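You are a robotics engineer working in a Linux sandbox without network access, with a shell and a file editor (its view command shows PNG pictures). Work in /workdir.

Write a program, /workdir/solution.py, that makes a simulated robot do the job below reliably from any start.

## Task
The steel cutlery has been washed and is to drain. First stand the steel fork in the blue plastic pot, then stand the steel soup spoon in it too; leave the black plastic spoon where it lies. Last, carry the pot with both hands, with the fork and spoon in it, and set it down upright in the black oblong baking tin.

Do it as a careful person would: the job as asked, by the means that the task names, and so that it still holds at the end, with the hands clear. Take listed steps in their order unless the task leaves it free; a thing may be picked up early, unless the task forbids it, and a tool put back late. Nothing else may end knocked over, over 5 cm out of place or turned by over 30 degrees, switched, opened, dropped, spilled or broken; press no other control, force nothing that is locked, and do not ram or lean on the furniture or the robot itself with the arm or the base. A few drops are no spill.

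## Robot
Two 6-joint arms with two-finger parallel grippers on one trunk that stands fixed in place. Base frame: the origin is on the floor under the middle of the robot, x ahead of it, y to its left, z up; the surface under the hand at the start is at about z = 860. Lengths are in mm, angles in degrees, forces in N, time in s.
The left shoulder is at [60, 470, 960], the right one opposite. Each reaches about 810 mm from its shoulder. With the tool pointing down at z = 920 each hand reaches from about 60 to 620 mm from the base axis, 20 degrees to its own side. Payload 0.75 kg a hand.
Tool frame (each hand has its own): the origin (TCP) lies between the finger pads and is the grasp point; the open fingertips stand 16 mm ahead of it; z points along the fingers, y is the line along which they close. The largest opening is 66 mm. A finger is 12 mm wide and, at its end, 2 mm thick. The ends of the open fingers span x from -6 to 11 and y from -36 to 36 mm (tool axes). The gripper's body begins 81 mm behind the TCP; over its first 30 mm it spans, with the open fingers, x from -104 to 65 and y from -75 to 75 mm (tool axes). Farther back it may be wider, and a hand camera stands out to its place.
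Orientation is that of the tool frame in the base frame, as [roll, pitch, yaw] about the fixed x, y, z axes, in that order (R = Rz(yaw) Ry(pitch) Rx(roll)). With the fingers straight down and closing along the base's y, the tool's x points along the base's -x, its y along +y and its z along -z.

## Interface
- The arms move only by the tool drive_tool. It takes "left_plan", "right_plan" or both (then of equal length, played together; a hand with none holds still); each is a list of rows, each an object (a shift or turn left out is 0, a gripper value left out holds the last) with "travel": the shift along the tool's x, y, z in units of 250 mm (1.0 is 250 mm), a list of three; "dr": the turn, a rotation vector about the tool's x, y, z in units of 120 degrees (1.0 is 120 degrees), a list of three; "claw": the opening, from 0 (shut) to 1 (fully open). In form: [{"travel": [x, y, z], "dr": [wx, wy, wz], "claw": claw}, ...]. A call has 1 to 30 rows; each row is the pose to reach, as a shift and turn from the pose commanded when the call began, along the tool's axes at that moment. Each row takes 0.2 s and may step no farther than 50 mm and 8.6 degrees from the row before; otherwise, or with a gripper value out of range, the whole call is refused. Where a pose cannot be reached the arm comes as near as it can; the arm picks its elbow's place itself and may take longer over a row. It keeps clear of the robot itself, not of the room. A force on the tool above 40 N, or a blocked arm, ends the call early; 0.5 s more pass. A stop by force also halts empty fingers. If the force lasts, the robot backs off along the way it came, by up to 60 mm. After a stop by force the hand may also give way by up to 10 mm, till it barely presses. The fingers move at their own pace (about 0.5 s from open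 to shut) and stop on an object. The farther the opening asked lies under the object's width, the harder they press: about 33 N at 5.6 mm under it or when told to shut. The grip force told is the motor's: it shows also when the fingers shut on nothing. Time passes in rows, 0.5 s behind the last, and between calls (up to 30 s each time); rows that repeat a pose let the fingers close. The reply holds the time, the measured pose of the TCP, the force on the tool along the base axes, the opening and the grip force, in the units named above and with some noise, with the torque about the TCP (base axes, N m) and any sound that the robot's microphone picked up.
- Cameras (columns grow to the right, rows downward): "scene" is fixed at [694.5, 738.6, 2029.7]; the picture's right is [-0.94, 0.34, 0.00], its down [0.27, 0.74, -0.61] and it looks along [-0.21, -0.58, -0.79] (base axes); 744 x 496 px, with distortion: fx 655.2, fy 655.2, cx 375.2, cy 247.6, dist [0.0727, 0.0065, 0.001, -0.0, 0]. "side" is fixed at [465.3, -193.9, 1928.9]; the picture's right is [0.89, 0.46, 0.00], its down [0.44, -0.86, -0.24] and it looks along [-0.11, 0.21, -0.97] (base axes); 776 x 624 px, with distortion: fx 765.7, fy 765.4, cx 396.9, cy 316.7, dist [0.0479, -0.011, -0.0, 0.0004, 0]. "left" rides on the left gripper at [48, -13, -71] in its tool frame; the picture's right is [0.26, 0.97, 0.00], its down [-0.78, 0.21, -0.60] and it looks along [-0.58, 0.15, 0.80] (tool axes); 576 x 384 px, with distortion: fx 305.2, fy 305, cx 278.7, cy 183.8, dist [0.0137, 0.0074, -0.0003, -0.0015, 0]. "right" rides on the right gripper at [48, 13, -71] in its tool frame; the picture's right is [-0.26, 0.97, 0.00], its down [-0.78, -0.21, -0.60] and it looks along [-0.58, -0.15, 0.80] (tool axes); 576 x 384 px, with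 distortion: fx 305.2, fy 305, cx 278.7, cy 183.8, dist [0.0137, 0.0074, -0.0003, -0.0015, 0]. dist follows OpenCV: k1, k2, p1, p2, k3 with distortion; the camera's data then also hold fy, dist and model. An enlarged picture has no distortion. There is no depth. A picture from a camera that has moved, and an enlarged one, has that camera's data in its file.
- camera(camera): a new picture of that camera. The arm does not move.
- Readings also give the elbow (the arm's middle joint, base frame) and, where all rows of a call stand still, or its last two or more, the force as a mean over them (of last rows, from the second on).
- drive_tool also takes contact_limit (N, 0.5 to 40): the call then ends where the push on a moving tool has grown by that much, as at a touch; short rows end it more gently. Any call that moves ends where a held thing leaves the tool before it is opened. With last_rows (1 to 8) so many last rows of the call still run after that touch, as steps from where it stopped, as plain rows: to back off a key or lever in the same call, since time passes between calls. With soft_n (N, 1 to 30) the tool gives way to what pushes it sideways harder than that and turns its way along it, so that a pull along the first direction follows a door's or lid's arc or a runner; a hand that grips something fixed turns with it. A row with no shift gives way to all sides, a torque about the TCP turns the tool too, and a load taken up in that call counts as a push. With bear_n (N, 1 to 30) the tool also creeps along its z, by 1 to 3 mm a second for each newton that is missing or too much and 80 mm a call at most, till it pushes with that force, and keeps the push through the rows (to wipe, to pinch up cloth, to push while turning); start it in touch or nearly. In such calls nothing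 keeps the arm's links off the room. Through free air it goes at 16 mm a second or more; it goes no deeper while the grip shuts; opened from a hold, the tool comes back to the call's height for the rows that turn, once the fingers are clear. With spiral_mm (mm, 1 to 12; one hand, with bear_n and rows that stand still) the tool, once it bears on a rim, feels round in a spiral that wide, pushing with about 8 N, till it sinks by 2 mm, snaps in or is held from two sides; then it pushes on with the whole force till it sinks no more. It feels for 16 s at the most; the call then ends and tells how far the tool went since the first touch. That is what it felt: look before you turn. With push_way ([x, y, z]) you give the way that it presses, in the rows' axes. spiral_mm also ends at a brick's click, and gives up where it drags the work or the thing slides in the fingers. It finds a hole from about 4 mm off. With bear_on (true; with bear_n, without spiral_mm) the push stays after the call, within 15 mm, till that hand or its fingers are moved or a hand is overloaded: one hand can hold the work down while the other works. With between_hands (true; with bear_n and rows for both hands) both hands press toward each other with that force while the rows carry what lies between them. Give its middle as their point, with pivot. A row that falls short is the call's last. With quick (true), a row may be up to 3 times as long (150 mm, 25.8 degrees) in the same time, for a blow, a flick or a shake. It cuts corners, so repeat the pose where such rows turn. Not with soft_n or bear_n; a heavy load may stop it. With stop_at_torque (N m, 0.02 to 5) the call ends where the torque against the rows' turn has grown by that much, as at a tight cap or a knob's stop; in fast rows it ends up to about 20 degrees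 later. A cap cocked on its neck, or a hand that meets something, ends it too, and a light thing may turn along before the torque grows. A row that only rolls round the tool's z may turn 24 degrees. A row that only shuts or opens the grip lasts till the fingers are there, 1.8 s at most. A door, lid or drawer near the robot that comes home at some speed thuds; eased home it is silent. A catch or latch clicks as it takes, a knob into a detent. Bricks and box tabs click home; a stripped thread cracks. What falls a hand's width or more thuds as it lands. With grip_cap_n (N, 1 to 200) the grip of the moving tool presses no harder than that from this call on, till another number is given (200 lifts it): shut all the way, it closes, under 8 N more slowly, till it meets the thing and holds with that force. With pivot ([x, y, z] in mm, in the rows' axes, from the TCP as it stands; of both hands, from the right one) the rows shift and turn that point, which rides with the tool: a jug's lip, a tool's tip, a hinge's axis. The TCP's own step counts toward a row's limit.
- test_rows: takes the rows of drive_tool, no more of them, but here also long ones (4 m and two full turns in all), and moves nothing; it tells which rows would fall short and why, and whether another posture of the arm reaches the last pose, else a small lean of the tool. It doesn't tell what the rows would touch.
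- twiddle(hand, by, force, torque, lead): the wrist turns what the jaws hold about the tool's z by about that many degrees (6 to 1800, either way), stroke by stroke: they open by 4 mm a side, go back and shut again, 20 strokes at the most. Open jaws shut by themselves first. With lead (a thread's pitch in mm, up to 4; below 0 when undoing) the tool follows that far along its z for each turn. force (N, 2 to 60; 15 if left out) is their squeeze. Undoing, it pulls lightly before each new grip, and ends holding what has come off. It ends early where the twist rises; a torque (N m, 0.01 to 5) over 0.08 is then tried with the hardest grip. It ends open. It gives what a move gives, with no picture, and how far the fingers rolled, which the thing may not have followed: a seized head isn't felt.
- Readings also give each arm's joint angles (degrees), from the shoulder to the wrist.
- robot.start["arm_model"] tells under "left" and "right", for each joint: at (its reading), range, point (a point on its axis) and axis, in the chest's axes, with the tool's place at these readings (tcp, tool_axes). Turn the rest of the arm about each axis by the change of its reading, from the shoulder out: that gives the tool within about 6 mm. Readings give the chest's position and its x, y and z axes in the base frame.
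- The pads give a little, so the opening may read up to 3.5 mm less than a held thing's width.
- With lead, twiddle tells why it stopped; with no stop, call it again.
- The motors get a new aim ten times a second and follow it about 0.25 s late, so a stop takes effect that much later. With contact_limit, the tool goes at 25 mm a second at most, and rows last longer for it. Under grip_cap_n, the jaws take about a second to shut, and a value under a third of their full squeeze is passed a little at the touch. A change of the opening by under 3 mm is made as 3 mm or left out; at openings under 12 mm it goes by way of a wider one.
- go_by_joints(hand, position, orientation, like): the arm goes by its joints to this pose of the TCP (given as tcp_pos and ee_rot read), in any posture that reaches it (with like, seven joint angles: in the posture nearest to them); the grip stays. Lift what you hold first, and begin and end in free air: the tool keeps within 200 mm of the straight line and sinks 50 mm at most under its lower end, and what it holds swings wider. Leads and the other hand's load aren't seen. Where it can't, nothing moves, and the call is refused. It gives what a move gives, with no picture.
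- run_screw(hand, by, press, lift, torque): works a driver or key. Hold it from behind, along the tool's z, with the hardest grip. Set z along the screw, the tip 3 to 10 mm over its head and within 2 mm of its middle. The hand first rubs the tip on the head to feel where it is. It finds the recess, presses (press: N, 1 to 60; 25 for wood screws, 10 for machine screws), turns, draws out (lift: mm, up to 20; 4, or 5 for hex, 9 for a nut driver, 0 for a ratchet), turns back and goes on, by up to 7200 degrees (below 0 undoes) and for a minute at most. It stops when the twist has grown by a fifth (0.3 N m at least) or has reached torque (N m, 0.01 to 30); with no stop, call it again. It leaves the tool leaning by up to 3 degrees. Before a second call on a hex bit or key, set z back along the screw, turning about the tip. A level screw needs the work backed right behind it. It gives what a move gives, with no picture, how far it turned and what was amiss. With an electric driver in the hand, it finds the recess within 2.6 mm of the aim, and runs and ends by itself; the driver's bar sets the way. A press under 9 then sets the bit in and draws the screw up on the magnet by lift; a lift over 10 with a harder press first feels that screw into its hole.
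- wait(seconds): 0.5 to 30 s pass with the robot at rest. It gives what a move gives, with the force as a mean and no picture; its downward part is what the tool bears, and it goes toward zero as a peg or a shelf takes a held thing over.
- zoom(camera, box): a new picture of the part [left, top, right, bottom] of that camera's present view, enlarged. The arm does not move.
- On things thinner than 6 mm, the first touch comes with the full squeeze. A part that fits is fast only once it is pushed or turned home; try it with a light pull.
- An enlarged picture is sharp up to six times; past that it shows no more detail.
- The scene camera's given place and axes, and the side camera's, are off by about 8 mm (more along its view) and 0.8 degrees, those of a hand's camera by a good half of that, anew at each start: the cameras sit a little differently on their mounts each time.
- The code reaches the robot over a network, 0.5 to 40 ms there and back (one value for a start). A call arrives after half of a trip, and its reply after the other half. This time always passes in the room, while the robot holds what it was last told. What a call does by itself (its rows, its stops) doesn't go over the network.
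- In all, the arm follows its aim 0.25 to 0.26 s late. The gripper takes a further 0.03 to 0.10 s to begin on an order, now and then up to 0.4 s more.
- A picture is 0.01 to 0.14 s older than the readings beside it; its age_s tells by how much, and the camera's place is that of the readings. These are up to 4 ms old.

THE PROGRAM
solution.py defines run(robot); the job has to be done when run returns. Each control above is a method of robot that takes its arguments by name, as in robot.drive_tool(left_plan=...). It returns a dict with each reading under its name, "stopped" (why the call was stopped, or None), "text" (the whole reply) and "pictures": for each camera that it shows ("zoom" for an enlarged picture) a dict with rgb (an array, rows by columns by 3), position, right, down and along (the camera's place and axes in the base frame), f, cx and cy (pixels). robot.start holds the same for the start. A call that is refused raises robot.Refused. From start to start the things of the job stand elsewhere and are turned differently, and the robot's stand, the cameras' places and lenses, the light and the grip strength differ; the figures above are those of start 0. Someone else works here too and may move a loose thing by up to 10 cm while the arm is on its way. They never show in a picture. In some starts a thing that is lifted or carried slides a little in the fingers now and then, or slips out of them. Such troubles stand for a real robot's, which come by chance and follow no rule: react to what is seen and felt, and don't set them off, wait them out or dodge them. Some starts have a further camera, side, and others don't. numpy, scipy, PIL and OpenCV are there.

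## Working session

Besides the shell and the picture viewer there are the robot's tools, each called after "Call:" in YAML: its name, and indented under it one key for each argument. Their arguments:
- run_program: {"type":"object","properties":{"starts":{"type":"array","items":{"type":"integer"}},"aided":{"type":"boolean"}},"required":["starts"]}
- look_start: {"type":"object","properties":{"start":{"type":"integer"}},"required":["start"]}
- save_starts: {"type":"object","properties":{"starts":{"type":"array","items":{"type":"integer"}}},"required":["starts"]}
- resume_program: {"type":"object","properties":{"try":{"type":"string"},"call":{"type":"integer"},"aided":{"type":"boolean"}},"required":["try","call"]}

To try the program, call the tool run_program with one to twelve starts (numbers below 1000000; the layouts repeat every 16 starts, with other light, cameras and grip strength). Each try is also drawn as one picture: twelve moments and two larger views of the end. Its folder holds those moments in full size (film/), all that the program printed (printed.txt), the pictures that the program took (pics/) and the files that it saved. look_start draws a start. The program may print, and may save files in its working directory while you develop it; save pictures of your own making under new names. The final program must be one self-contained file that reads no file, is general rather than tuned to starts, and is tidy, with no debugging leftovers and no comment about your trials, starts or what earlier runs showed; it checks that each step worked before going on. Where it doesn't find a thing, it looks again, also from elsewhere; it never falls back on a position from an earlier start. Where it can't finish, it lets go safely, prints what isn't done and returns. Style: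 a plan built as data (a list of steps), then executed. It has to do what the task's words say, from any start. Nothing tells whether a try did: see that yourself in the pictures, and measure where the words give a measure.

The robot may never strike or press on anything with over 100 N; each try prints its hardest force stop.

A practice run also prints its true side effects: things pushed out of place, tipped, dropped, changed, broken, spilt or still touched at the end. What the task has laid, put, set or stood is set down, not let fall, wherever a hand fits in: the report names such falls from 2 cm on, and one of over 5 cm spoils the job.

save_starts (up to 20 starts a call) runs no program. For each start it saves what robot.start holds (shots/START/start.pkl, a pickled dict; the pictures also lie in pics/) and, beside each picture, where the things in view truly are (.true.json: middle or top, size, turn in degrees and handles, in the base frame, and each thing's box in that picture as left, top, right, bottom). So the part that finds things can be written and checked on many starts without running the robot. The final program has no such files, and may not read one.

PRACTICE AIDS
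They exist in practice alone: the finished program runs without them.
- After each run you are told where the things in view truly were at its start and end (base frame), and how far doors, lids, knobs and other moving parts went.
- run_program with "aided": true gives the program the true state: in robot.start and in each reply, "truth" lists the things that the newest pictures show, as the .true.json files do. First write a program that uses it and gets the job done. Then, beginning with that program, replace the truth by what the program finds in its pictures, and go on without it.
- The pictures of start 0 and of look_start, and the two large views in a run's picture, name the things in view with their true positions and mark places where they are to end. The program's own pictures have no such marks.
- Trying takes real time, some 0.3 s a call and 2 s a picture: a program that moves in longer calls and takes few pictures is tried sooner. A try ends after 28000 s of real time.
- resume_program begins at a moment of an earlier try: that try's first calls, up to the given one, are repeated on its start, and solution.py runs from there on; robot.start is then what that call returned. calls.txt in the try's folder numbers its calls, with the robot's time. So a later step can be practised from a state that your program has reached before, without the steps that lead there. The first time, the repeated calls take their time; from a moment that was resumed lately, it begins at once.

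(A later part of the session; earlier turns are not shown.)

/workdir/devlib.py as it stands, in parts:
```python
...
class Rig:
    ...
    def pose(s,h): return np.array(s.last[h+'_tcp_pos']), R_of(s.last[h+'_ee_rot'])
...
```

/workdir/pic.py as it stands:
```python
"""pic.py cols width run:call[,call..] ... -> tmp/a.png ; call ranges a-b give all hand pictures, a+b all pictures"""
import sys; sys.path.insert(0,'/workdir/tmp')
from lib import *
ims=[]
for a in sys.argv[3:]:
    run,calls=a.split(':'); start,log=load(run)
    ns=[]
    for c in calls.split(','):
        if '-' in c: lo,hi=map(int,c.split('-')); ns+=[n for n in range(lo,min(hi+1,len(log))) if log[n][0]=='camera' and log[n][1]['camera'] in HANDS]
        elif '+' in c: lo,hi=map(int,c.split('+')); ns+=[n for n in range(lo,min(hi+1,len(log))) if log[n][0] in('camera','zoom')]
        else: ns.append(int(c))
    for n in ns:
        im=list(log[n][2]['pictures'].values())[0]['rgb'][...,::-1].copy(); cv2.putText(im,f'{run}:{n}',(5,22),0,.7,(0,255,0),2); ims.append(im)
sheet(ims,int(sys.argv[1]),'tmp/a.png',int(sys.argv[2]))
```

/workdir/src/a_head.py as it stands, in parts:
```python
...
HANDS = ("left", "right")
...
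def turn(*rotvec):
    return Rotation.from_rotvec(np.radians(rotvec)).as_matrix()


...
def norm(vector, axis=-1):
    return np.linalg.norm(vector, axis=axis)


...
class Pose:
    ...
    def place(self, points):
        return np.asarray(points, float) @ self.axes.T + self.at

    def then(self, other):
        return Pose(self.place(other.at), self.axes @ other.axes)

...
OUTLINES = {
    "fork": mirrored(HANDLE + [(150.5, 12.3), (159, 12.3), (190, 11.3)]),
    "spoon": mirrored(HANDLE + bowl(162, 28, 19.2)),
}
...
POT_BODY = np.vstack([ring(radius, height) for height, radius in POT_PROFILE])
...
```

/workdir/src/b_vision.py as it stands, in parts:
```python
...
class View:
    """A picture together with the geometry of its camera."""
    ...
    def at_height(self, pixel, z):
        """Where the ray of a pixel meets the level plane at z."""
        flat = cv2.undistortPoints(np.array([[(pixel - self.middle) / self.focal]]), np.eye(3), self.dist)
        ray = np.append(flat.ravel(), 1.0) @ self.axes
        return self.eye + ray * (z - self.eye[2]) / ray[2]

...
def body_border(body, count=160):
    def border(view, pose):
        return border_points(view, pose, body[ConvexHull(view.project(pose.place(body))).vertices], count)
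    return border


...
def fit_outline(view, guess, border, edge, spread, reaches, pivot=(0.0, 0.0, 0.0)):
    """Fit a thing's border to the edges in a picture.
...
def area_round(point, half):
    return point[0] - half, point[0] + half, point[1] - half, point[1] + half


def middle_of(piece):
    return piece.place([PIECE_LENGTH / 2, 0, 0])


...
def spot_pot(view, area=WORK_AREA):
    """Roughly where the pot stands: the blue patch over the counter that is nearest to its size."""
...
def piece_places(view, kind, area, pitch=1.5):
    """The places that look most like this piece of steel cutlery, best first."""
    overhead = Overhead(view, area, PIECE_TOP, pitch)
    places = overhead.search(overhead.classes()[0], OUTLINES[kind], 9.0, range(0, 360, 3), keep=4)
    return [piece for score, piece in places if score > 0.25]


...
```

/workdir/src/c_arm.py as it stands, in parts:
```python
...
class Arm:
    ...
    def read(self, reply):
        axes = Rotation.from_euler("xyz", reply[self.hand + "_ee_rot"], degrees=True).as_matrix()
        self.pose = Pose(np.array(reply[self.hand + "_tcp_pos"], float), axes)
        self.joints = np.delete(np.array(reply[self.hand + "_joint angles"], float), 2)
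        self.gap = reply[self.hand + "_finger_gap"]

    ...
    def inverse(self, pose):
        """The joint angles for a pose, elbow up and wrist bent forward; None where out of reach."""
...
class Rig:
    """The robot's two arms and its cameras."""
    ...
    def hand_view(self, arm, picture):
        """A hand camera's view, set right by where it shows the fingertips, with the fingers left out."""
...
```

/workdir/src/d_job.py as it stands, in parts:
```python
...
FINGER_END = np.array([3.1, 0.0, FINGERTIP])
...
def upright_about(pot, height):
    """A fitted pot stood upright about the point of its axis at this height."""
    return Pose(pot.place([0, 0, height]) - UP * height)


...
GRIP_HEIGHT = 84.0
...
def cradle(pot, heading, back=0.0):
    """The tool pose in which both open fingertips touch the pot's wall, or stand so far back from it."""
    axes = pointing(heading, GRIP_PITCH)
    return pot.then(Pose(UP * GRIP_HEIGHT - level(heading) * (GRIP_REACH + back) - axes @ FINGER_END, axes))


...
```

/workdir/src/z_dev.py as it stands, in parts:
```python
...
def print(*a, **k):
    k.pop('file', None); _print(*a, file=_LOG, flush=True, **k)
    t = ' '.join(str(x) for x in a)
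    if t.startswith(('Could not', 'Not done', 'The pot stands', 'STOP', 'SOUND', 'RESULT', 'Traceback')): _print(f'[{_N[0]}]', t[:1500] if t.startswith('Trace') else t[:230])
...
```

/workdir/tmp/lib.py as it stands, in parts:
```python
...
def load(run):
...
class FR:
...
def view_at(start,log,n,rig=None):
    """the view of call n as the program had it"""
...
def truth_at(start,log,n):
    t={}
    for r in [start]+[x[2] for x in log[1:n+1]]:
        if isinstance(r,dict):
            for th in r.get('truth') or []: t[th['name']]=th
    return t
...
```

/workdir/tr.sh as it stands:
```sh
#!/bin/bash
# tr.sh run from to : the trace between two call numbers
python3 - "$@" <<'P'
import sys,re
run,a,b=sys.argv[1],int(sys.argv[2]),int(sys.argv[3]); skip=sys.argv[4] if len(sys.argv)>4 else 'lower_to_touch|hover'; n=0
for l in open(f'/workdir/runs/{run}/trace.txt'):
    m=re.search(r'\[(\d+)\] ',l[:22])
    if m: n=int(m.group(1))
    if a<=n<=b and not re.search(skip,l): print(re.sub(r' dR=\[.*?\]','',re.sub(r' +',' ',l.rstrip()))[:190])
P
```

```bash
cd /workdir && python3 - <<'E'
import sys; sys.path.insert(0,'/workdir/tmp')
from lib import *
start,log=load('011_start7')
print(log[158][2].keys()); print(log[158][2]['text'][:600]); print(log[158][2]['pictures']['left'].keys())
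print(log[192][2]['text'])
E
cat > tmp/tc.py <<'E'
import sys; sys.path.insert(0,'/workdir/tmp')
from lib import *
for run in sys.argv[1:]:
    start,log=load(run)
    ns=[];gap=66
    for n in range(1,len(log)):
        r=log[n][2]
        if isinstance(r,dict) and 'left_finger_gap' in r: gap=(r['left_finger_gap'],r['right_finger_gap'])
        if log[n][0]=='camera' and log[n][1]['camera'] in HANDS and 55<gap[0]<65.5 and 55<gap[1]<65.5: ns.append(n)
    base={}
    for n in ns[:6]:
        v,rig=view_at(start,log,n); h=log[n][1]['camera']; arm=rig.arms[h]
        guess=arm.pose.then(cradle(Pose(np.zeros(3)),0).inverse())
        t0=time.time()
        f=fit_outline(v,guess,body_border(POT_BODY),pot_edge,(5,5,8,8,8,0.01),(12,8,5,3,2,1.5),(0,0,GRIP_HEIGHT))
        rel=arm.pose.inverse().then(f.pose)
        if h not in base: base[h]=(rel, arm.pose.inverse().then(upright_about(f.pose,GRIP_HEIGHT)))
        # corrected up axis
        fix=base[h][1].axes[:,2]; r=np.cross(base[h][0].axes[:,2],fix); up=arm.pose.axes@turn(*np.degrees(r))@rel.axes[:,2]
        T=truth_at(start,log,n)['cutlery pot']
        print(run,n,h[0],f'{f.seen:.2f}/{f.support:.2f}','raw up',np.degrees(f.pose.axes[:2,2]),'corr',np.degrees(up[:2]),'tips in pot',f.pose.inverse().place(arm.pose.place(FINGER_END)),'truth',T['centre'],T['tilt'],'fit centre',f.pose.place([0,0,58]),f'{time.time()-t0:.2f}s')
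E
python3 tmp/tc.py 011_start1 011_start7 011_start8 011_start9
```

```text
dict_keys(['stopped', 'text', 'taken', 'truth', 'pictures'])
taken
dict_keys(['position', 'right', 'down', 'along', 'f', 'cx', 'cy', 'fy', 'dist', 'model', 'age_s', 'rgb', 'file'])
time: 243.3
left_tcp_pos: [569.3, 130.4, 967.9]
left_ee_rot: [-179.9, 65.1, 94.5]
left_contact_force: [-5.3, 8.1, 2.3]
left_wrist_torque: [0.0, -0.06, 0.35]
left_finger_gap: 59.2
left_gripper_force: 11.8
left_joint angles: [17.8, 39.8, 0.0, 69.8, 71.4, 62.4, -100.0]
left_elbow: [286.0, 397.2, 1151.9]
right_tcp_pos: [550.8, 52.4, 951.1]
right_ee_rot: [179.9, 64.3, -116.6]
right_contact_force: [-9.7, -12.8, -3.3]
right_wrist_torque: [-0.05, -0.2, -0.93]
right_finger_gap: 61.9
right_gripper_force: 3.4
right_joint angles: [41.3, 46.7, 0.0, 59.7, 61.8, 22.7, -69.9]
right_elbow: [255.0, -299.0, 1121.9]
left joints allow a turn about the tool's z of: [70.0, -270.0]
right joints allow a turn about the tool's z of: [240.0, -100.0]
chest position: [-0.1, 0.1, 960.0]
chest axes: [[1.0, 0.0, 0.0001], [0.0, 1.0, 0.0], [-0.0001, 0.0, 1.0]]
stopped in row 2 (right hand): the held thing left the tool; the commanded pose is now the measured one
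011_start1 209 l 0.42/0.76 raw up [1.3 0.7] corr [0. 0.] tips in pot [-33.3   1.2  79.6] truth [385.0, 100.0, 919.0] 3 fit centre [387.1 106.6 919.1] 0.04s
011_start1 210 r 0.42/0.75 raw up [-1.9  0.1] corr [-0.  0.] tips in pot [-34.4   0.5  78.5] truth [385.0, 100.0, 919.0] 3 fit centre [372.3 107.3 912.4] 0.03s
011_start1 218 l 0.41/0.86 raw up [2.6 1. ] corr [1.3 0.3] tips in pot [-35.2   1.6  85.3] truth [383.0, 100.0, 966.0] 2 fit centre [386.3 104.7 967.9] 0.03s
011_start1 219 r 0.40/0.83 raw up [-2.2  0.6] corr [-0.3  0.5] tips in pot [-35.3   0.6  84.7] truth [383.0, 100.0, 966.0] 2 fit centre [373.8 107.3 960.8] 0.03s
011_start1 228 l 0.41/0.75 raw up [3.5 3.2] corr [2.1 2.9] tips in pot [-35.5   1.1  86.9] truth [565.0, 71.0, 960.0] 2 fit centre [569.4  70.4 967.7] 0.04s
011_start1 229 r 0.39/0.77 raw up [-1.  4.] corr [0.8 3.4] tips in pot [-37.7   0.1  90.1] truth [565.0, 71.0, 960.0] 2 fit centre [559.3  80.5 954.6] 0.03s
011_start7 158 l 0.40/0.83 raw up [1.7 3. ] corr [0. 0.] tips in pot [-37.1  -0.4  85.1] truth [369.0, 42.0, 918.0] 0 fit centre [363.3  30.7 922.1] 0.03s
011_start7 159 r 0.40/0.78 raw up [-7.2  1. ] corr [-0.  0.] tips in pot [-34.1   0.9  81.2] truth [369.0, 42.0, 918.0] 0 fit centre [360.4  44.6 907.9] 0.03s
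011_start7 167 l 0.39/0.81 raw up [ 2.3 -0.6] corr [ 0.6 -3.6] tips in pot [-36.8   0.1  84.6] truth [367.0, 43.0, 972.0] 4 fit centre [361.1  32.3 973.6] 0.03s
011_start7 168 r 0.41/0.77 raw up [-7. -2.] corr [ 0.2 -3.1] tips in pot [-35.1   1.6  80.8] truth [367.0, 43.0, 972.0] 4 fit centre [363.2  46.  965.2] 0.03s
011_start7 179 l 0.36/0.91 raw up [  1.9 -12.4] corr [ -0.5 -14.7] tips in pot [-34.2   0.1  85.1] truth [577.0, 98.0, 973.0] 16 fit centre [571.   87.7 969. ] 0.03s
011_start7 180 r 0.46/0.72 raw up [ -7.6 -13.5] corr [ -1.1 -16.3] tips in pot [-39.    1.5  78.7] truth [578.0, 98.0, 973.0] 16 fit centre [575.6 105.  976. ] 0.04s
011_start8 196 l 0.43/0.84 raw up [-1.7  3.3] corr [-0.  0.] tips in pot [-35.5  -1.3  81.3] truth [393.0, 49.0, 971.0] 2 fit centre [391.5  50.1 971.8] 0.03s
011_start8 197 r 0.41/0.85 raw up [ 3.7 -3.2] corr [ 0. -0.] tips in pot [-34.2  -0.5  85.6] truth [393.0, 49.0, 971.0] 2 fit centre [402.8  48.5 982.5] 0.04s
011_start8 205 l 0.43/0.81 raw up [-1.3  4. ] corr [-0.4  0.4] tips in pot [-35.9  -1.8  81.3] truth [549.0, 95.0, 970.0] 3 fit centre [549.9  91.8 971.3] 0.03s
011_start8 206 r 0.41/0.79 raw up [ 2.7 -3.7] corr [-0.1  0.2] tips in pot [-34.7  -0.8  86.2] truth [549.0, 95.0, 970.0] 3 fit centre [556.7  92.7 983.6] 0.04s
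011_start9 311 l 0.40/0.73 raw up [-0.8 -2.8] corr [-0. -0.] tips in pot [-36.5   0.7  82.7] truth [393.0, 103.0, 973.0] 2 fit centre [392.5  97.8 972.8] 0.03s
011_start9 312 r 0.39/0.83 raw up [-1.7 -5.8] corr [-0. -0.] tips in pot [-35.6   1.2  82.8] truth [393.0, 103.0, 973.0] 2 fit centre [402.1 101.  979.8] 0.04s
011_start9 321 l 0.39/0.81 raw up [0.3 0.1] corr [1.8 2.5] tips in pot [-35.6   0.   83.4] truth [561.0, 61.0, 973.0] 2 fit centre [560.1  55.5 972.9] 0.03s
011_start9 322 r 0.40/0.73 raw up [-1.8 -2.7] corr [1.2 2.5] tips in pot [-37.4   1.6  82.5] truth [561.0, 61.0, 973.0] 2 fit centre [570.2  57.4 979.8] 0.04s
```

```bash
cd /workdir && cat tmp/tv.py | head -50; for r in 4 5 6; do echo == $r; grep -E "recognise|survey|Could|choose_grasp|TRUTH.*fork" runs/011_start$r/trace.txt | sed 's/  */ /g' | cut -c1-220 | head -40; done
```

```text
import sys,pickle,json,time; sys.path.insert(0,'.')
exec(open('src/a_head.py').read()+open('src/b_vision.py').read())
np.set_printoptions(precision=0,suppress=True,linewidth=170)
def truths(s):
    t={}
    for c in ['scene','side','left','right']:
        for th in json.load(open(f'shots/{s}/pics/000_{c}.true.json'))['things']: t[th['name']]=th
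    return t
NM={'fork':'fork','spoon':'soup spoon'}
if __name__=='__main__':
  for s in range(16):
    d=pickle.load(open(f'shots/{s}/start.pkl','rb')); t=truths(s)
    for cam in ('scene','side'):
        t0=time.time(); v=View(d['pictures'][cam]); o=f'{s} {cam} '
        p=spot_pot(v)
        if p:
            f=fit_pot(v,p); o+=f"pot {(f.pose.at-[*t['cutlery pot']['centre'][:2],860])[:2]} {f.support:.2f} "; v=v.without([f.pose.place(POT_BODY)],2)
        tin=find_tin(v)
        o+=f"tin {(tin.at-[*t['pie tin']['centre'][:2],860])[:2]} {(tin.heading-t['pie tin']['yaw']+90)%180-90:.0f} {fit_tin(v,tin).support:.2f} " if tin else 'NO TIN '
        for k in OUTLINES:
            T=t[NM[k]]; pl=piece_places(v,k,WORK_AREA)
            idx=[i for i,P in enumerate(pl) if norm(middle_of(P)-T['centre'])<45]
            o+=f"| {k[:2]} #{idx}/{len(pl)} "
            if idx: P=pl[idx[0]]; o+=f"{(middle_of(P)-T['centre'])[:2]} {wrapped(P.heading-T['yaw']):.0f}"
        print(o,f'{time.time()-t0:.1f}s')
== 4
[1] t=7.0 travel<park<survey l n=30 p=[ 134.1 302.8 1107.6] d=[ 14.1 -27.2 32.6] dR=[-1. -0.5 7.6] F=[4.4, -6.3, 8.2] gap=65.9 g=0.0
[2] t=9.3 travel<park<survey l n=9 p=[ 119. 331.1 1077.4] d=[-1. 1.1 2.4] dR=[-1.4 -0.7 0.1] F=[4.3, -6.4, 7.9] gap=65.9 g=0.1
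[4] t=16.4 travel<park<survey r n=29 p=[ 119.8 -329.8 1078.5] d=[-0.2 0.2 3.5] dR=[ 1.1 -0.9 -0.2] F=[4.2, 5.5, 9.0] gap=65.9 g=0.1
 TRUTH [6] fork ([304.0, 112.0, 863.0], -4.0, 1) [857.0, 868.0]
 [8] recognise ['fork'] -> <[204. 119.6 863.7] h-4 t2.0>
 [8] survey [] -> {pot: <[351. 1.5 859.8] h-0 t0.1>, tin: <[548.2 -65.3 857.3] h85 t0.8>, fork: <[204. 119.6 863.7] h-4 t2.0>}
 [8] choose_grasp [] -> Grasp(left s42 a10)
 [10] recognise ['fork'] -> <[191.6 98.6 869.5] h-6 t1.2>
 [10] choose_grasp [] -> Grasp(left s42 a10)
 TRUTH [34] fork ([305.0, 114.0, 1044.0], -2.0, 1) [1038.0, 1050.0]
 TRUTH [37] fork ([405.0, 53.0, 1149.0], 167.0, 78) [1055.0, 1242.0]
 TRUTH [39] fork ([377.0, -4.0, 1078.0], 172.0, 78) [984.0, 1172.0]
 TRUTH [41] fork ([379.0, -5.0, 1040.0], 169.0, 76) [947.0, 1134.0]
 TRUTH [54] fork ([382.0, -6.0, 955.0], 167.0, 76) [862.0, 1049.0]
 TRUTH [57] fork ([376.0, -2.0, 941.0], 167.0, 57) [859.0, 1022.0]
[60] t=88.0 travel<park<survey l n=30 p=[ 154. 300.6 1080.8] d=[ 34. -29.4 5.8] dR=[ -0.1 -7.4 -11.7] F=[2.3, -9.3, 4.6] gap=65.5 g=0.0
[61] t=90.4 travel<park<survey l n=9 p=[ 120.2 329.9 1074.9] d=[ 0.2 -0.1 -0.1] dR=[-0.1 0.1 -0. ] F=[1.4, -7.4, 4.4] gap=65.5 g=0.2
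 [65] recognise ['fork'] -> None
 [66] recognise ['fork'] -> None
 [67] recognise ['fork'] -> None
 [68] recognise ['fork'] -> <[ 655.6 -120.6 866.4] h83 t1.8>
 [68] survey [] -> {pot: <[351.3 1.6 859.8] h-0 t0.1>, tin: <[548.2 -65.2 857.3] h85 t0.8>, fork: <[ 655.6 -120.6 866.4] h83 t1.8>}
Could not stand the fork in the pot: the fork lies beside the pot.
 [71] recognise ['fork'] -> None
 [72] recognise ['fork'] -> None
 [73] recognise ['fork'] -> None
 [74] recognise ['fork'] -> None
 [75] recognise ['fork'] -> None
 [76] recognise ['fork'] -> None
 [77] recognise ['fork'] -> None
 [78] recognise ['fork'] -> <[ 655.6 -120.1 865.1] h83 t1.3>
 [78] survey [] -> {pot: <[359.4 8.7 859.9] h-0 t0.0>, tin: <[557.5 -54.8 856. ] h85 t1.5>, fork: <[ 663.7 -113. 865.2] h83 t1.3>}
Could not pick up the fork: no hand can get at the handle.
 [81] recognise ['fork'] -> None
 [82] recognise ['fork'] -> None
 [83] recognise ['fork'] -> None
 [84] recognise ['fork'] -> <[ 655.6 -120.5 866.1] h83 t1.6>
 [84] survey [] -> {pot: <[351.3 1.6 859.8] h-0 t0.1>, tin: <[548.2 -65.2 857.3] h85 t0.8>, fork: <[ 655.6 -120.5 866.1] h83 t1.6>}
Could not pick up the fork: no hand can get at the handle.
 [87] recognise ['fork'] -> None
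== 5
[1] t=6.6 travel<park<survey l n=28 p=[ 120.4 330.1 1078.1] d=[0.4 0.1 3.1] dR=[-0.9 -0.8 0.1] F=[4.3, -6.5, 7.5] gap=65.9 g=0.1
[3] t=13.8 travel<park<survey r n=30 p=[ 119.5 -329.3 1077.1] d=[-0.5 0.7 2.1] dR=[ 0.2 -0.7 -0. ] F=[5.3, 8.3, 9.3] gap=65.9 g=0.0
[4] t=14.5 travel<park<survey r n=1 p=[ 119.4 -329.4 1076.9] d=[-0.6 0.6 1.9] dR=[ 0.1 -0.7 -0. ] F=[4.9, 7.8, 8.5] gap=65.9 g=0.1
 TRUTH [6] fork ([364.0, 225.0, 863.0], -12.0, 1) [857.0, 868.0]
 [8] recognise ['fork'] -> <[263.3 238.8 868. ] h-13 t1.2>
 [8] survey [] -> {pot: <[253.3 122.8 860. ] h0 t0.1>, tin: <[560.8 9.1 858. ] h93 t0.2>, fork: <[263.3 238.8 868. ] h-13 t1.2>}
 [8] choose_grasp [] -> Grasp(left s28 a40)
 [10] recognise ['fork'] -> <[274.7 261.9 872.3] h-12 t1.7>
 [10] choose_grasp [] -> Grasp(left s28 a40)
Could not pick up the fork: the fork is no longer under the hand.
[16] t=30.3 travel<park<survey l n=25 p=[ 120.1 329.2 1075.7] d=[ 0.1 -0.8 0.7] dR=[ 0.4 -0.1 0.2] F=[-3.5, 4.1, -7.8] gap=35.9 g=0.0
 [20] recognise ['fork'] -> <[262.5 243.4 861. ] h-13 t1.9>
 [20] survey [] -> {pot: <[256.4 128.5 860. ] h-0 t0.0>, tin: <[561. 22. 855.7] h94 t1.5>, fork: <[262.5 243.4 861. ] h-13 t1.9>}
 [20] choose_grasp [] -> Grasp(left s28 a40)
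 [22] recognise ['fork'] -> <[274. 261.9 873.1] h-12 t2.1>
 [22] choose_grasp [] -> Grasp(left s28 a40)
Could not pick up the fork: the fork is no longer under the hand.
[28] t=46.0 travel<park<survey l n=25 p=[ 120.2 329.4 1074.7] d=[ 0.2 -0.6 -0.3] dR=[ 0. -0.1 0.2] F=[-4.5, 5.4, -8.4] gap=35.9 g=0.0
 [32] recognise ['fork'] -> <[263.3 238.8 868. ] h-13 t1.2>
 [32] survey [] -> {pot: <[253.3 122.8 860. ] h0 t0.1>, tin: <[560.8 9.1 858. ] h93 t0.2>, fork: <[263.3 238.8 868. ] h-13 t1.2>}
 [32] choose_grasp [] -> Grasp(left s28 a40)
 [34] recognise ['fork'] -> <[274.1 262.2 873.4] h-12 t2.2>
 [34] choose_grasp [] -> Grasp(left s28 a40)
Could not pick up the fork: the fork is no longer under the hand.
[40] t=61.8 travel<park<survey l n=25 p=[ 120.4 329.8 1075.1] d=[ 0.4 -0.2 0.1] dR=[ 0.1 0. -0.1] F=[-4.4, 5.6, -9.0] gap=35.9 g=0.1
 [44] recognise ['fork'] -> <[262.5 243.4 861.1] h-13 t1.9>
 [44] survey [] -> {pot: <[256.3 128.5 860. ] h-0 t0.0>, tin: <[560.9 22. 855.7] h94 t1.5>, fork: <[262.5 243.4 861.1] h-13 t1.9>}
 [44] choose_grasp [] -> Grasp(left s28 a40)
 [46] recognise ['fork'] -> <[274.2 262.2 872.7] h-12 t1.7>
 [46] choose_grasp [] -> Grasp(left s28 a40)
Could not pick up the fork: the fork is no longer under the hand.
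[53] t=78.6 travel<park<survey l n=25 p=[ 119.8 329.5 1075.7] d=[-0.2 -0.5 0.7] dR=[-0. -0. 0.] F=[-3.9, 4.0, -9.2] gap=35.9 g=0.0
 [57] recognise ['fork'] -> <[263.3 238.8 868.1] h-13 t1.2>
 [57] survey [] -> {pot: <[253.3 122.8 860. ] h0 t0.1>, tin: <[560.8 9.1 858. ] h93 t0.2>, fork: <[263.3 238.8 868.1] h-13 t1.2>}
 [57] choose_grasp [] -> Grasp(left s28 a40)
 [59] recognise ['fork'] -> <[274.9 262.1 872.7] h-12 t1.8>
 [59] choose_grasp [] -> Grasp(left s28 a40)
Could not pick up the fork: the fork is no longer under the hand.
[65] t=94.3 travel<park<survey l n=25 p=[ 121. 330.7 1074.4] d=[ 1. 0.7 -0.6] dR=[ 0.1 -0.1 -0.1] F=[-3.1, 3.4, -6.6] gap=35.9 g=0.0
 [69] recognise ['fork'] -> <[262.5 243.4 861. ] h-13 t1.9>
== 6
[1] t=6.6 travel<park<survey l n=28 p=[ 120.4 330. 1078.4] d=[ 0.4 -0. 3.4] dR=[-1.3 -1.1 0.1] F=[4.2, -7.0, 7.2] gap=66.0 g=0.0
[3] t=13.8 travel<park<survey r n=30 p=[ 128.5 -313.7 1097.3] d=[ 8.5 16.3 22.3] dR=[ 1.3 -0.6 -4.9] F=[3.2, 7.1, 8.3] gap=66.0 g=0.1
[4] t=15.7 travel<park<survey r n=7 p=[ 118.5 -330.6 1077.8] d=[-1.5 -0.6 2.8] dR=[ 1.2 -0.8 0.1] F=[4.5, 6.8, 8.7] gap=66.0 g=0.1
 TRUTH [6] fork ([258.0, 180.0, 863.0], 86.0, 1) [857.0, 868.0]
 [8] recognise ['fork'] -> None
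 [9] recognise ['fork'] -> <[244.8 80.5 860.9] h87 t1.0>
 [9] survey [] -> {pot: <[382. 46. 859.9] h-0 t0.0>, tin: <[567.8 -38.4 856.3] h88 t1.5>, fork: <[244.8 80.5 860.9] h87 t1.0>}
 [9] choose_grasp [] -> Grasp(left s42 a10)
 [12] recognise ['fork'] -> <[253.2 83.2 871.2] h88 t0.5>
 [12] choose_grasp [] -> Grasp(left s42 a10)
 TRUTH [42] fork ([258.0, 179.0, 1042.0], 87.0, 4) [1032.0, 1052.0]
 TRUTH [45] fork ([308.0, 168.0, 1122.0], 178.0, 35) [1064.0, 1180.0]
 TRUTH [47] fork ([420.0, 54.0, 1084.0], 177.0, 73) [992.0, 1176.0]
 TRUTH [49] fork ([415.0, 49.0, 1045.0], 177.0, 72) [954.0, 1137.0]
 TRUTH [67] fork ([417.0, 49.0, 953.0], 176.0, 72) [861.0, 1045.0]
 TRUTH [70] fork ([407.0, 48.0, 941.0], 175.0, 57) [859.0, 1023.0]
[73] t=103.4 travel<park<survey l n=30 p=[ 129.6 319.2 1079.7] d=[ 9.6 -10.8 4.7] dR=[-0.3 -2.4 -3.5] F=[2.6, -8.4, 7.5] gap=66.0 g=0.0
[74] t=105.0 travel<park<survey l n=5 p=[ 119.3 328.2 1076.4] d=[-0.7 -1.8 1.4] dR=[-0.2 -0.2 0. ] F=[4.1, -8.2, 6.5] gap=66.0 g=0.0
 [78] recognise ['fork'] -> None
 [79] recognise ['fork'] -> None
 [80] recognise ['fork'] -> <[655.6 431.7 856.1] h-52 t0.4>
 [80] survey [] -> {pot: <[382.2 45.8 859.9] h0 t0.0>, tin: <[567.7 -38.4 856.2] h88 t1.5>, fork: <[655.6 431.7 856.1] h-52 t0.4>}
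Could not stand the fork in the pot: the fork lies beside the pot.
 [83] recognise ['fork'] -> None
 [84] recognise ['fork'] -> None
 [85] recognise ['fork'] -> None
 [86] recognise ['fork'] -> <[ 194.4 -198.6 865.1] h-91 t1.2>
 [86] survey [] -> {pot: <[386.1 51. 860. ] h0 t0.0>, tin: <[571.5 -34.1 857.2] h87 t1.4>, fork: <[ 194.4 -198.6 865.1] h-91 t1.2>}
 [86] choose_grasp [] -> Grasp(right s42 a0)
 [89] recognise ['fork'] -> <[ 190.1 -268.8 880.5] h-92 t4.2>
Could not pick up the fork: the fork is not where it was seen.
[91] t=124.7 travel<park<survey r n=30 p=[ 128.5 -307.1 1079.8] d=[ 8.5 22.9 4.8] dR=[ 0.3 -0.1 -21.8] F=[5.1, 8.9, 5.6] gap=66.0 g=0.0
[92] t=126.8 travel<park<survey r n=8 p=[ 121.2 -330.1 1075.3] d=[ 1.2 -0.1 0.3] dR=[ 0.3 -0. 0.2] F=[2.7, 7.4, 4.5] gap=66.0 g=0.1
 [96] recognise ['fork'] -> None
 [97] recognise ['fork'] -> None
 [98] recognise ['fork'] -> <[655.4 431.8 860. ] h-52 t0.4>
 [98] survey [] -> {pot: <[382.2 45.8 859.9] h0 t0.0>, tin: <[567.7 -38.4 856.3] h88 t1.5>, fork: <[655.4 431.8 860. ] h-52 t0.4>}
 [98] choose_grasp [] -> Grasp(left s42 a30)
 [100] recognise ['fork'] -> None
 [100] recognise ['fork'] -> None
```

```bash
cd /workdir && python3 pic.py 3 600 011_start5:8,10,15 011_start4:68 011_start6:80,86,89,12 011_start9:100-140 2>&1 | tail -3; ./tr.sh 011_start5 8 16
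```

```text
    im=list(log[n][2]['pictures'].values())[0]['rgb'][...,::-1].copy(); cv2.putText(im,f'{run}:{n}',(5,22),0,.7,(0,255,0),2); ims.append(im)
       ~~~~~~~~~~~~~~~~~~~~~~~~~~~~~~~~~~~~^^^
IndexError: list index out of range
 [8] recognise ['fork'] -> <[263.3 238.8 868. ] h-13 t1.2>
 [8] survey [] -> {pot: <[253.3 122.8 860. ] h0 t0.1>, tin: <[560.8 9.1 858. ] h93 t0.2>, fork: <[263.3 238.8 868. ] h-13 t1.2>}
 [8] choose_grasp [] -> Grasp(left s28 a40)
[9] t=18.9 travel<home_in<pick_up l n=11 p=[ 221.2 247.2 1028.6] d=[ 0.9 -0.9 -0.8] F=[-8.0, 7.8, -4.6] gap=65.9 g=0.0
 [10] recognise ['fork'] -> <[274.7 261.9 872.3] h-12 t1.7>
 [10] choose_grasp [] -> Grasp(left s28 a40)
[13] t=22.2 move<settle<home_in l n=11 p=[214.9 276. 928.1] d=[-0.5 -0.3 -1.4] F=[0.9, -1.1, 7.3] gap=35.9 g=0.2
 [14] best_of home_in 1.00/0.29 1.00/0.44 1.00/0.09 1.00/0.28 1.00/0.44 1.00/0.15 1.00/0.43 1.00/0.44 1.00/0.25 [] -> None
Could not pick up the fork: the fork is no longer under the hand.
== pick up the fork
[15] t=24.8 move<rise<park l n=8 p=[ 214.6 275.1 1059.4] d=[-0.8 -1.2 -0.6] F=[0.3, -2.5, -9.0] gap=35.9 g=0.1
[16] t=30.3 travel<park<survey l n=25 p=[ 120.1 329.2 1075.7] d=[ 0.1 -0.8 0.7] F=[-3.5, 4.1, -7.8] gap=35.9 g=0.0
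```

```bash
cd /workdir && python3 pic.py 3 600 011_start5:8,10,14 011_start4:68 011_start6:80,86,89,12,9 2>&1 | tail -3
```

```text
(no output)
```

View /workdir/tmp/a.png

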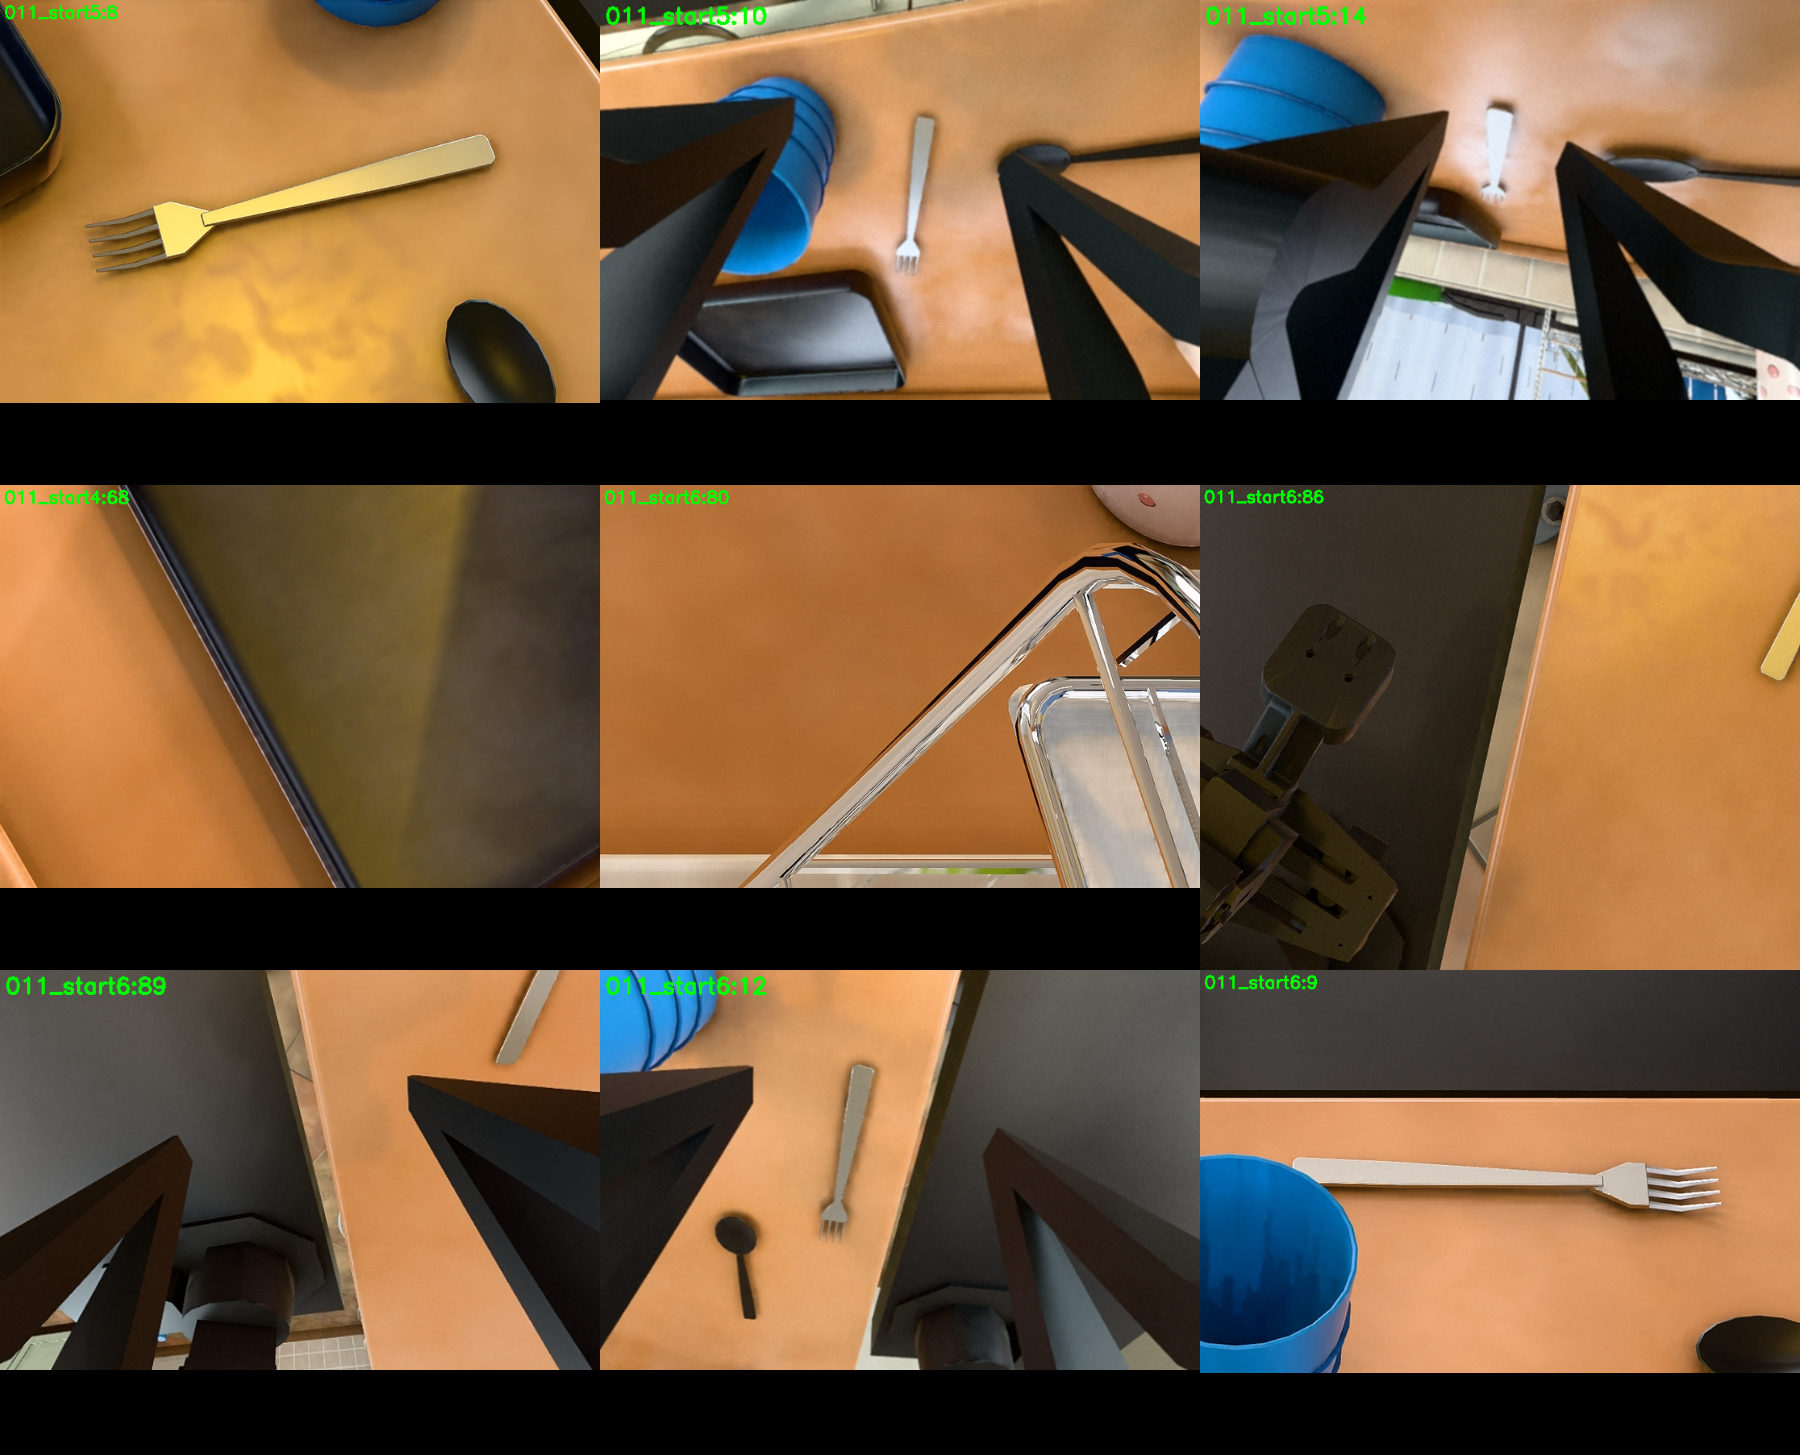

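```bash
cd /workdir && cat > tmp/ds.py <<'E'
"""dataset of (view, kind, guess, label) from logged zooms and hand views"""
import sys; sys.path.insert(0,'/workdir/tmp')
from lib import *
NM={'fork':'fork','spoon':'soup spoon'}
out=[]
for run in sys.argv[2:]:
    start,log=load(run); rig=Rig(FR(start)); t={}; seen=set()
    for th in start.get('truth') or []: t[th['name']]=th
    for n in range(1,len(log)):
        name,k,r=log[n]
        if not isinstance(r,dict): continue
        if 'left_tcp_pos' in r:
            for a in rig.arms.values(): a.read(r)
        for th in r.get('truth') or []: t[th['name']]=th
        if name=='zoom':
            key=(k['camera'],tuple(np.round(np.array(k['box'])/12).astype(int)))
            if key in seen: continue
            seen.add(key)
            v=View(r['pictures']['zoom']); c=v.at_height(np.array(v.clear.shape[::-1])/2,865); area=area_round(c,150); tag='zoom'
        elif name=='camera' and k['camera'] in HANDS:
            arm=rig.arms[k['camera']]
            v=rig.hand_view(arm,r['pictures'][k['camera']])
            if arm.gap<30 or arm.pose.tilt<130: continue
            key=(k['camera'],tuple(np.round(arm.pose.at/15).astype(int)))
            if key in seen: continue
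            seen.add(key)
            area=area_round(arm.pose.at-arm.pose.axes[:,0]*80,200); tag=f'hand{arm.pose.at[2]:.0f}'
        else: continue
        p=spot_pot(v)
        pt=t.get('cutlery pot')
        for kind in OUTLINES:
            T=t.get(NM[kind])
            for g in piece_places(v,kind,area):
                lab=bool(T and T['centre'][2]<872 and norm(middle_of(g)[:2]-T['centre'][:2])<50 and abs((g.heading-T['yaw']+90)%180-90)<12)
                oth=t.get(NM['fork' if kind=='spoon' else 'spoon'])
                olab=bool(oth and oth['centre'][2]<872 and norm(middle_of(g)[:2]-oth['centre'][:2])<50)
                out.append(dict(run=run,n=n,tag=tag,kind=kind,guess=(g.at,g.axes),lab=lab,other=olab,pic={**list(r['pictures'].values())[0],'rgb':None},eye=v.eye,clear=np.packbits(v.clear>.5),yaw=T and T['yaw']))
    print(run,len(out),flush=True)
pickle.dump(out,open(sys.argv[1],'wb'))
E
time (python3 tmp/ds.py tmp/ds1.pkl 011_start1 011_start3 011_start4 011_start5 & python3 tmp/ds.py tmp/ds2.pkl 011_start6 011_start7 011_start8 011_start9; wait)
```

```text
011_start6 153
011_start1 158
011_start3 286
011_start7 264
011_start4 382
011_start5 428
011_start8 340
011_start9 529
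real	0m33.215s
user	0m53.706s
sys	0m0.491s
```

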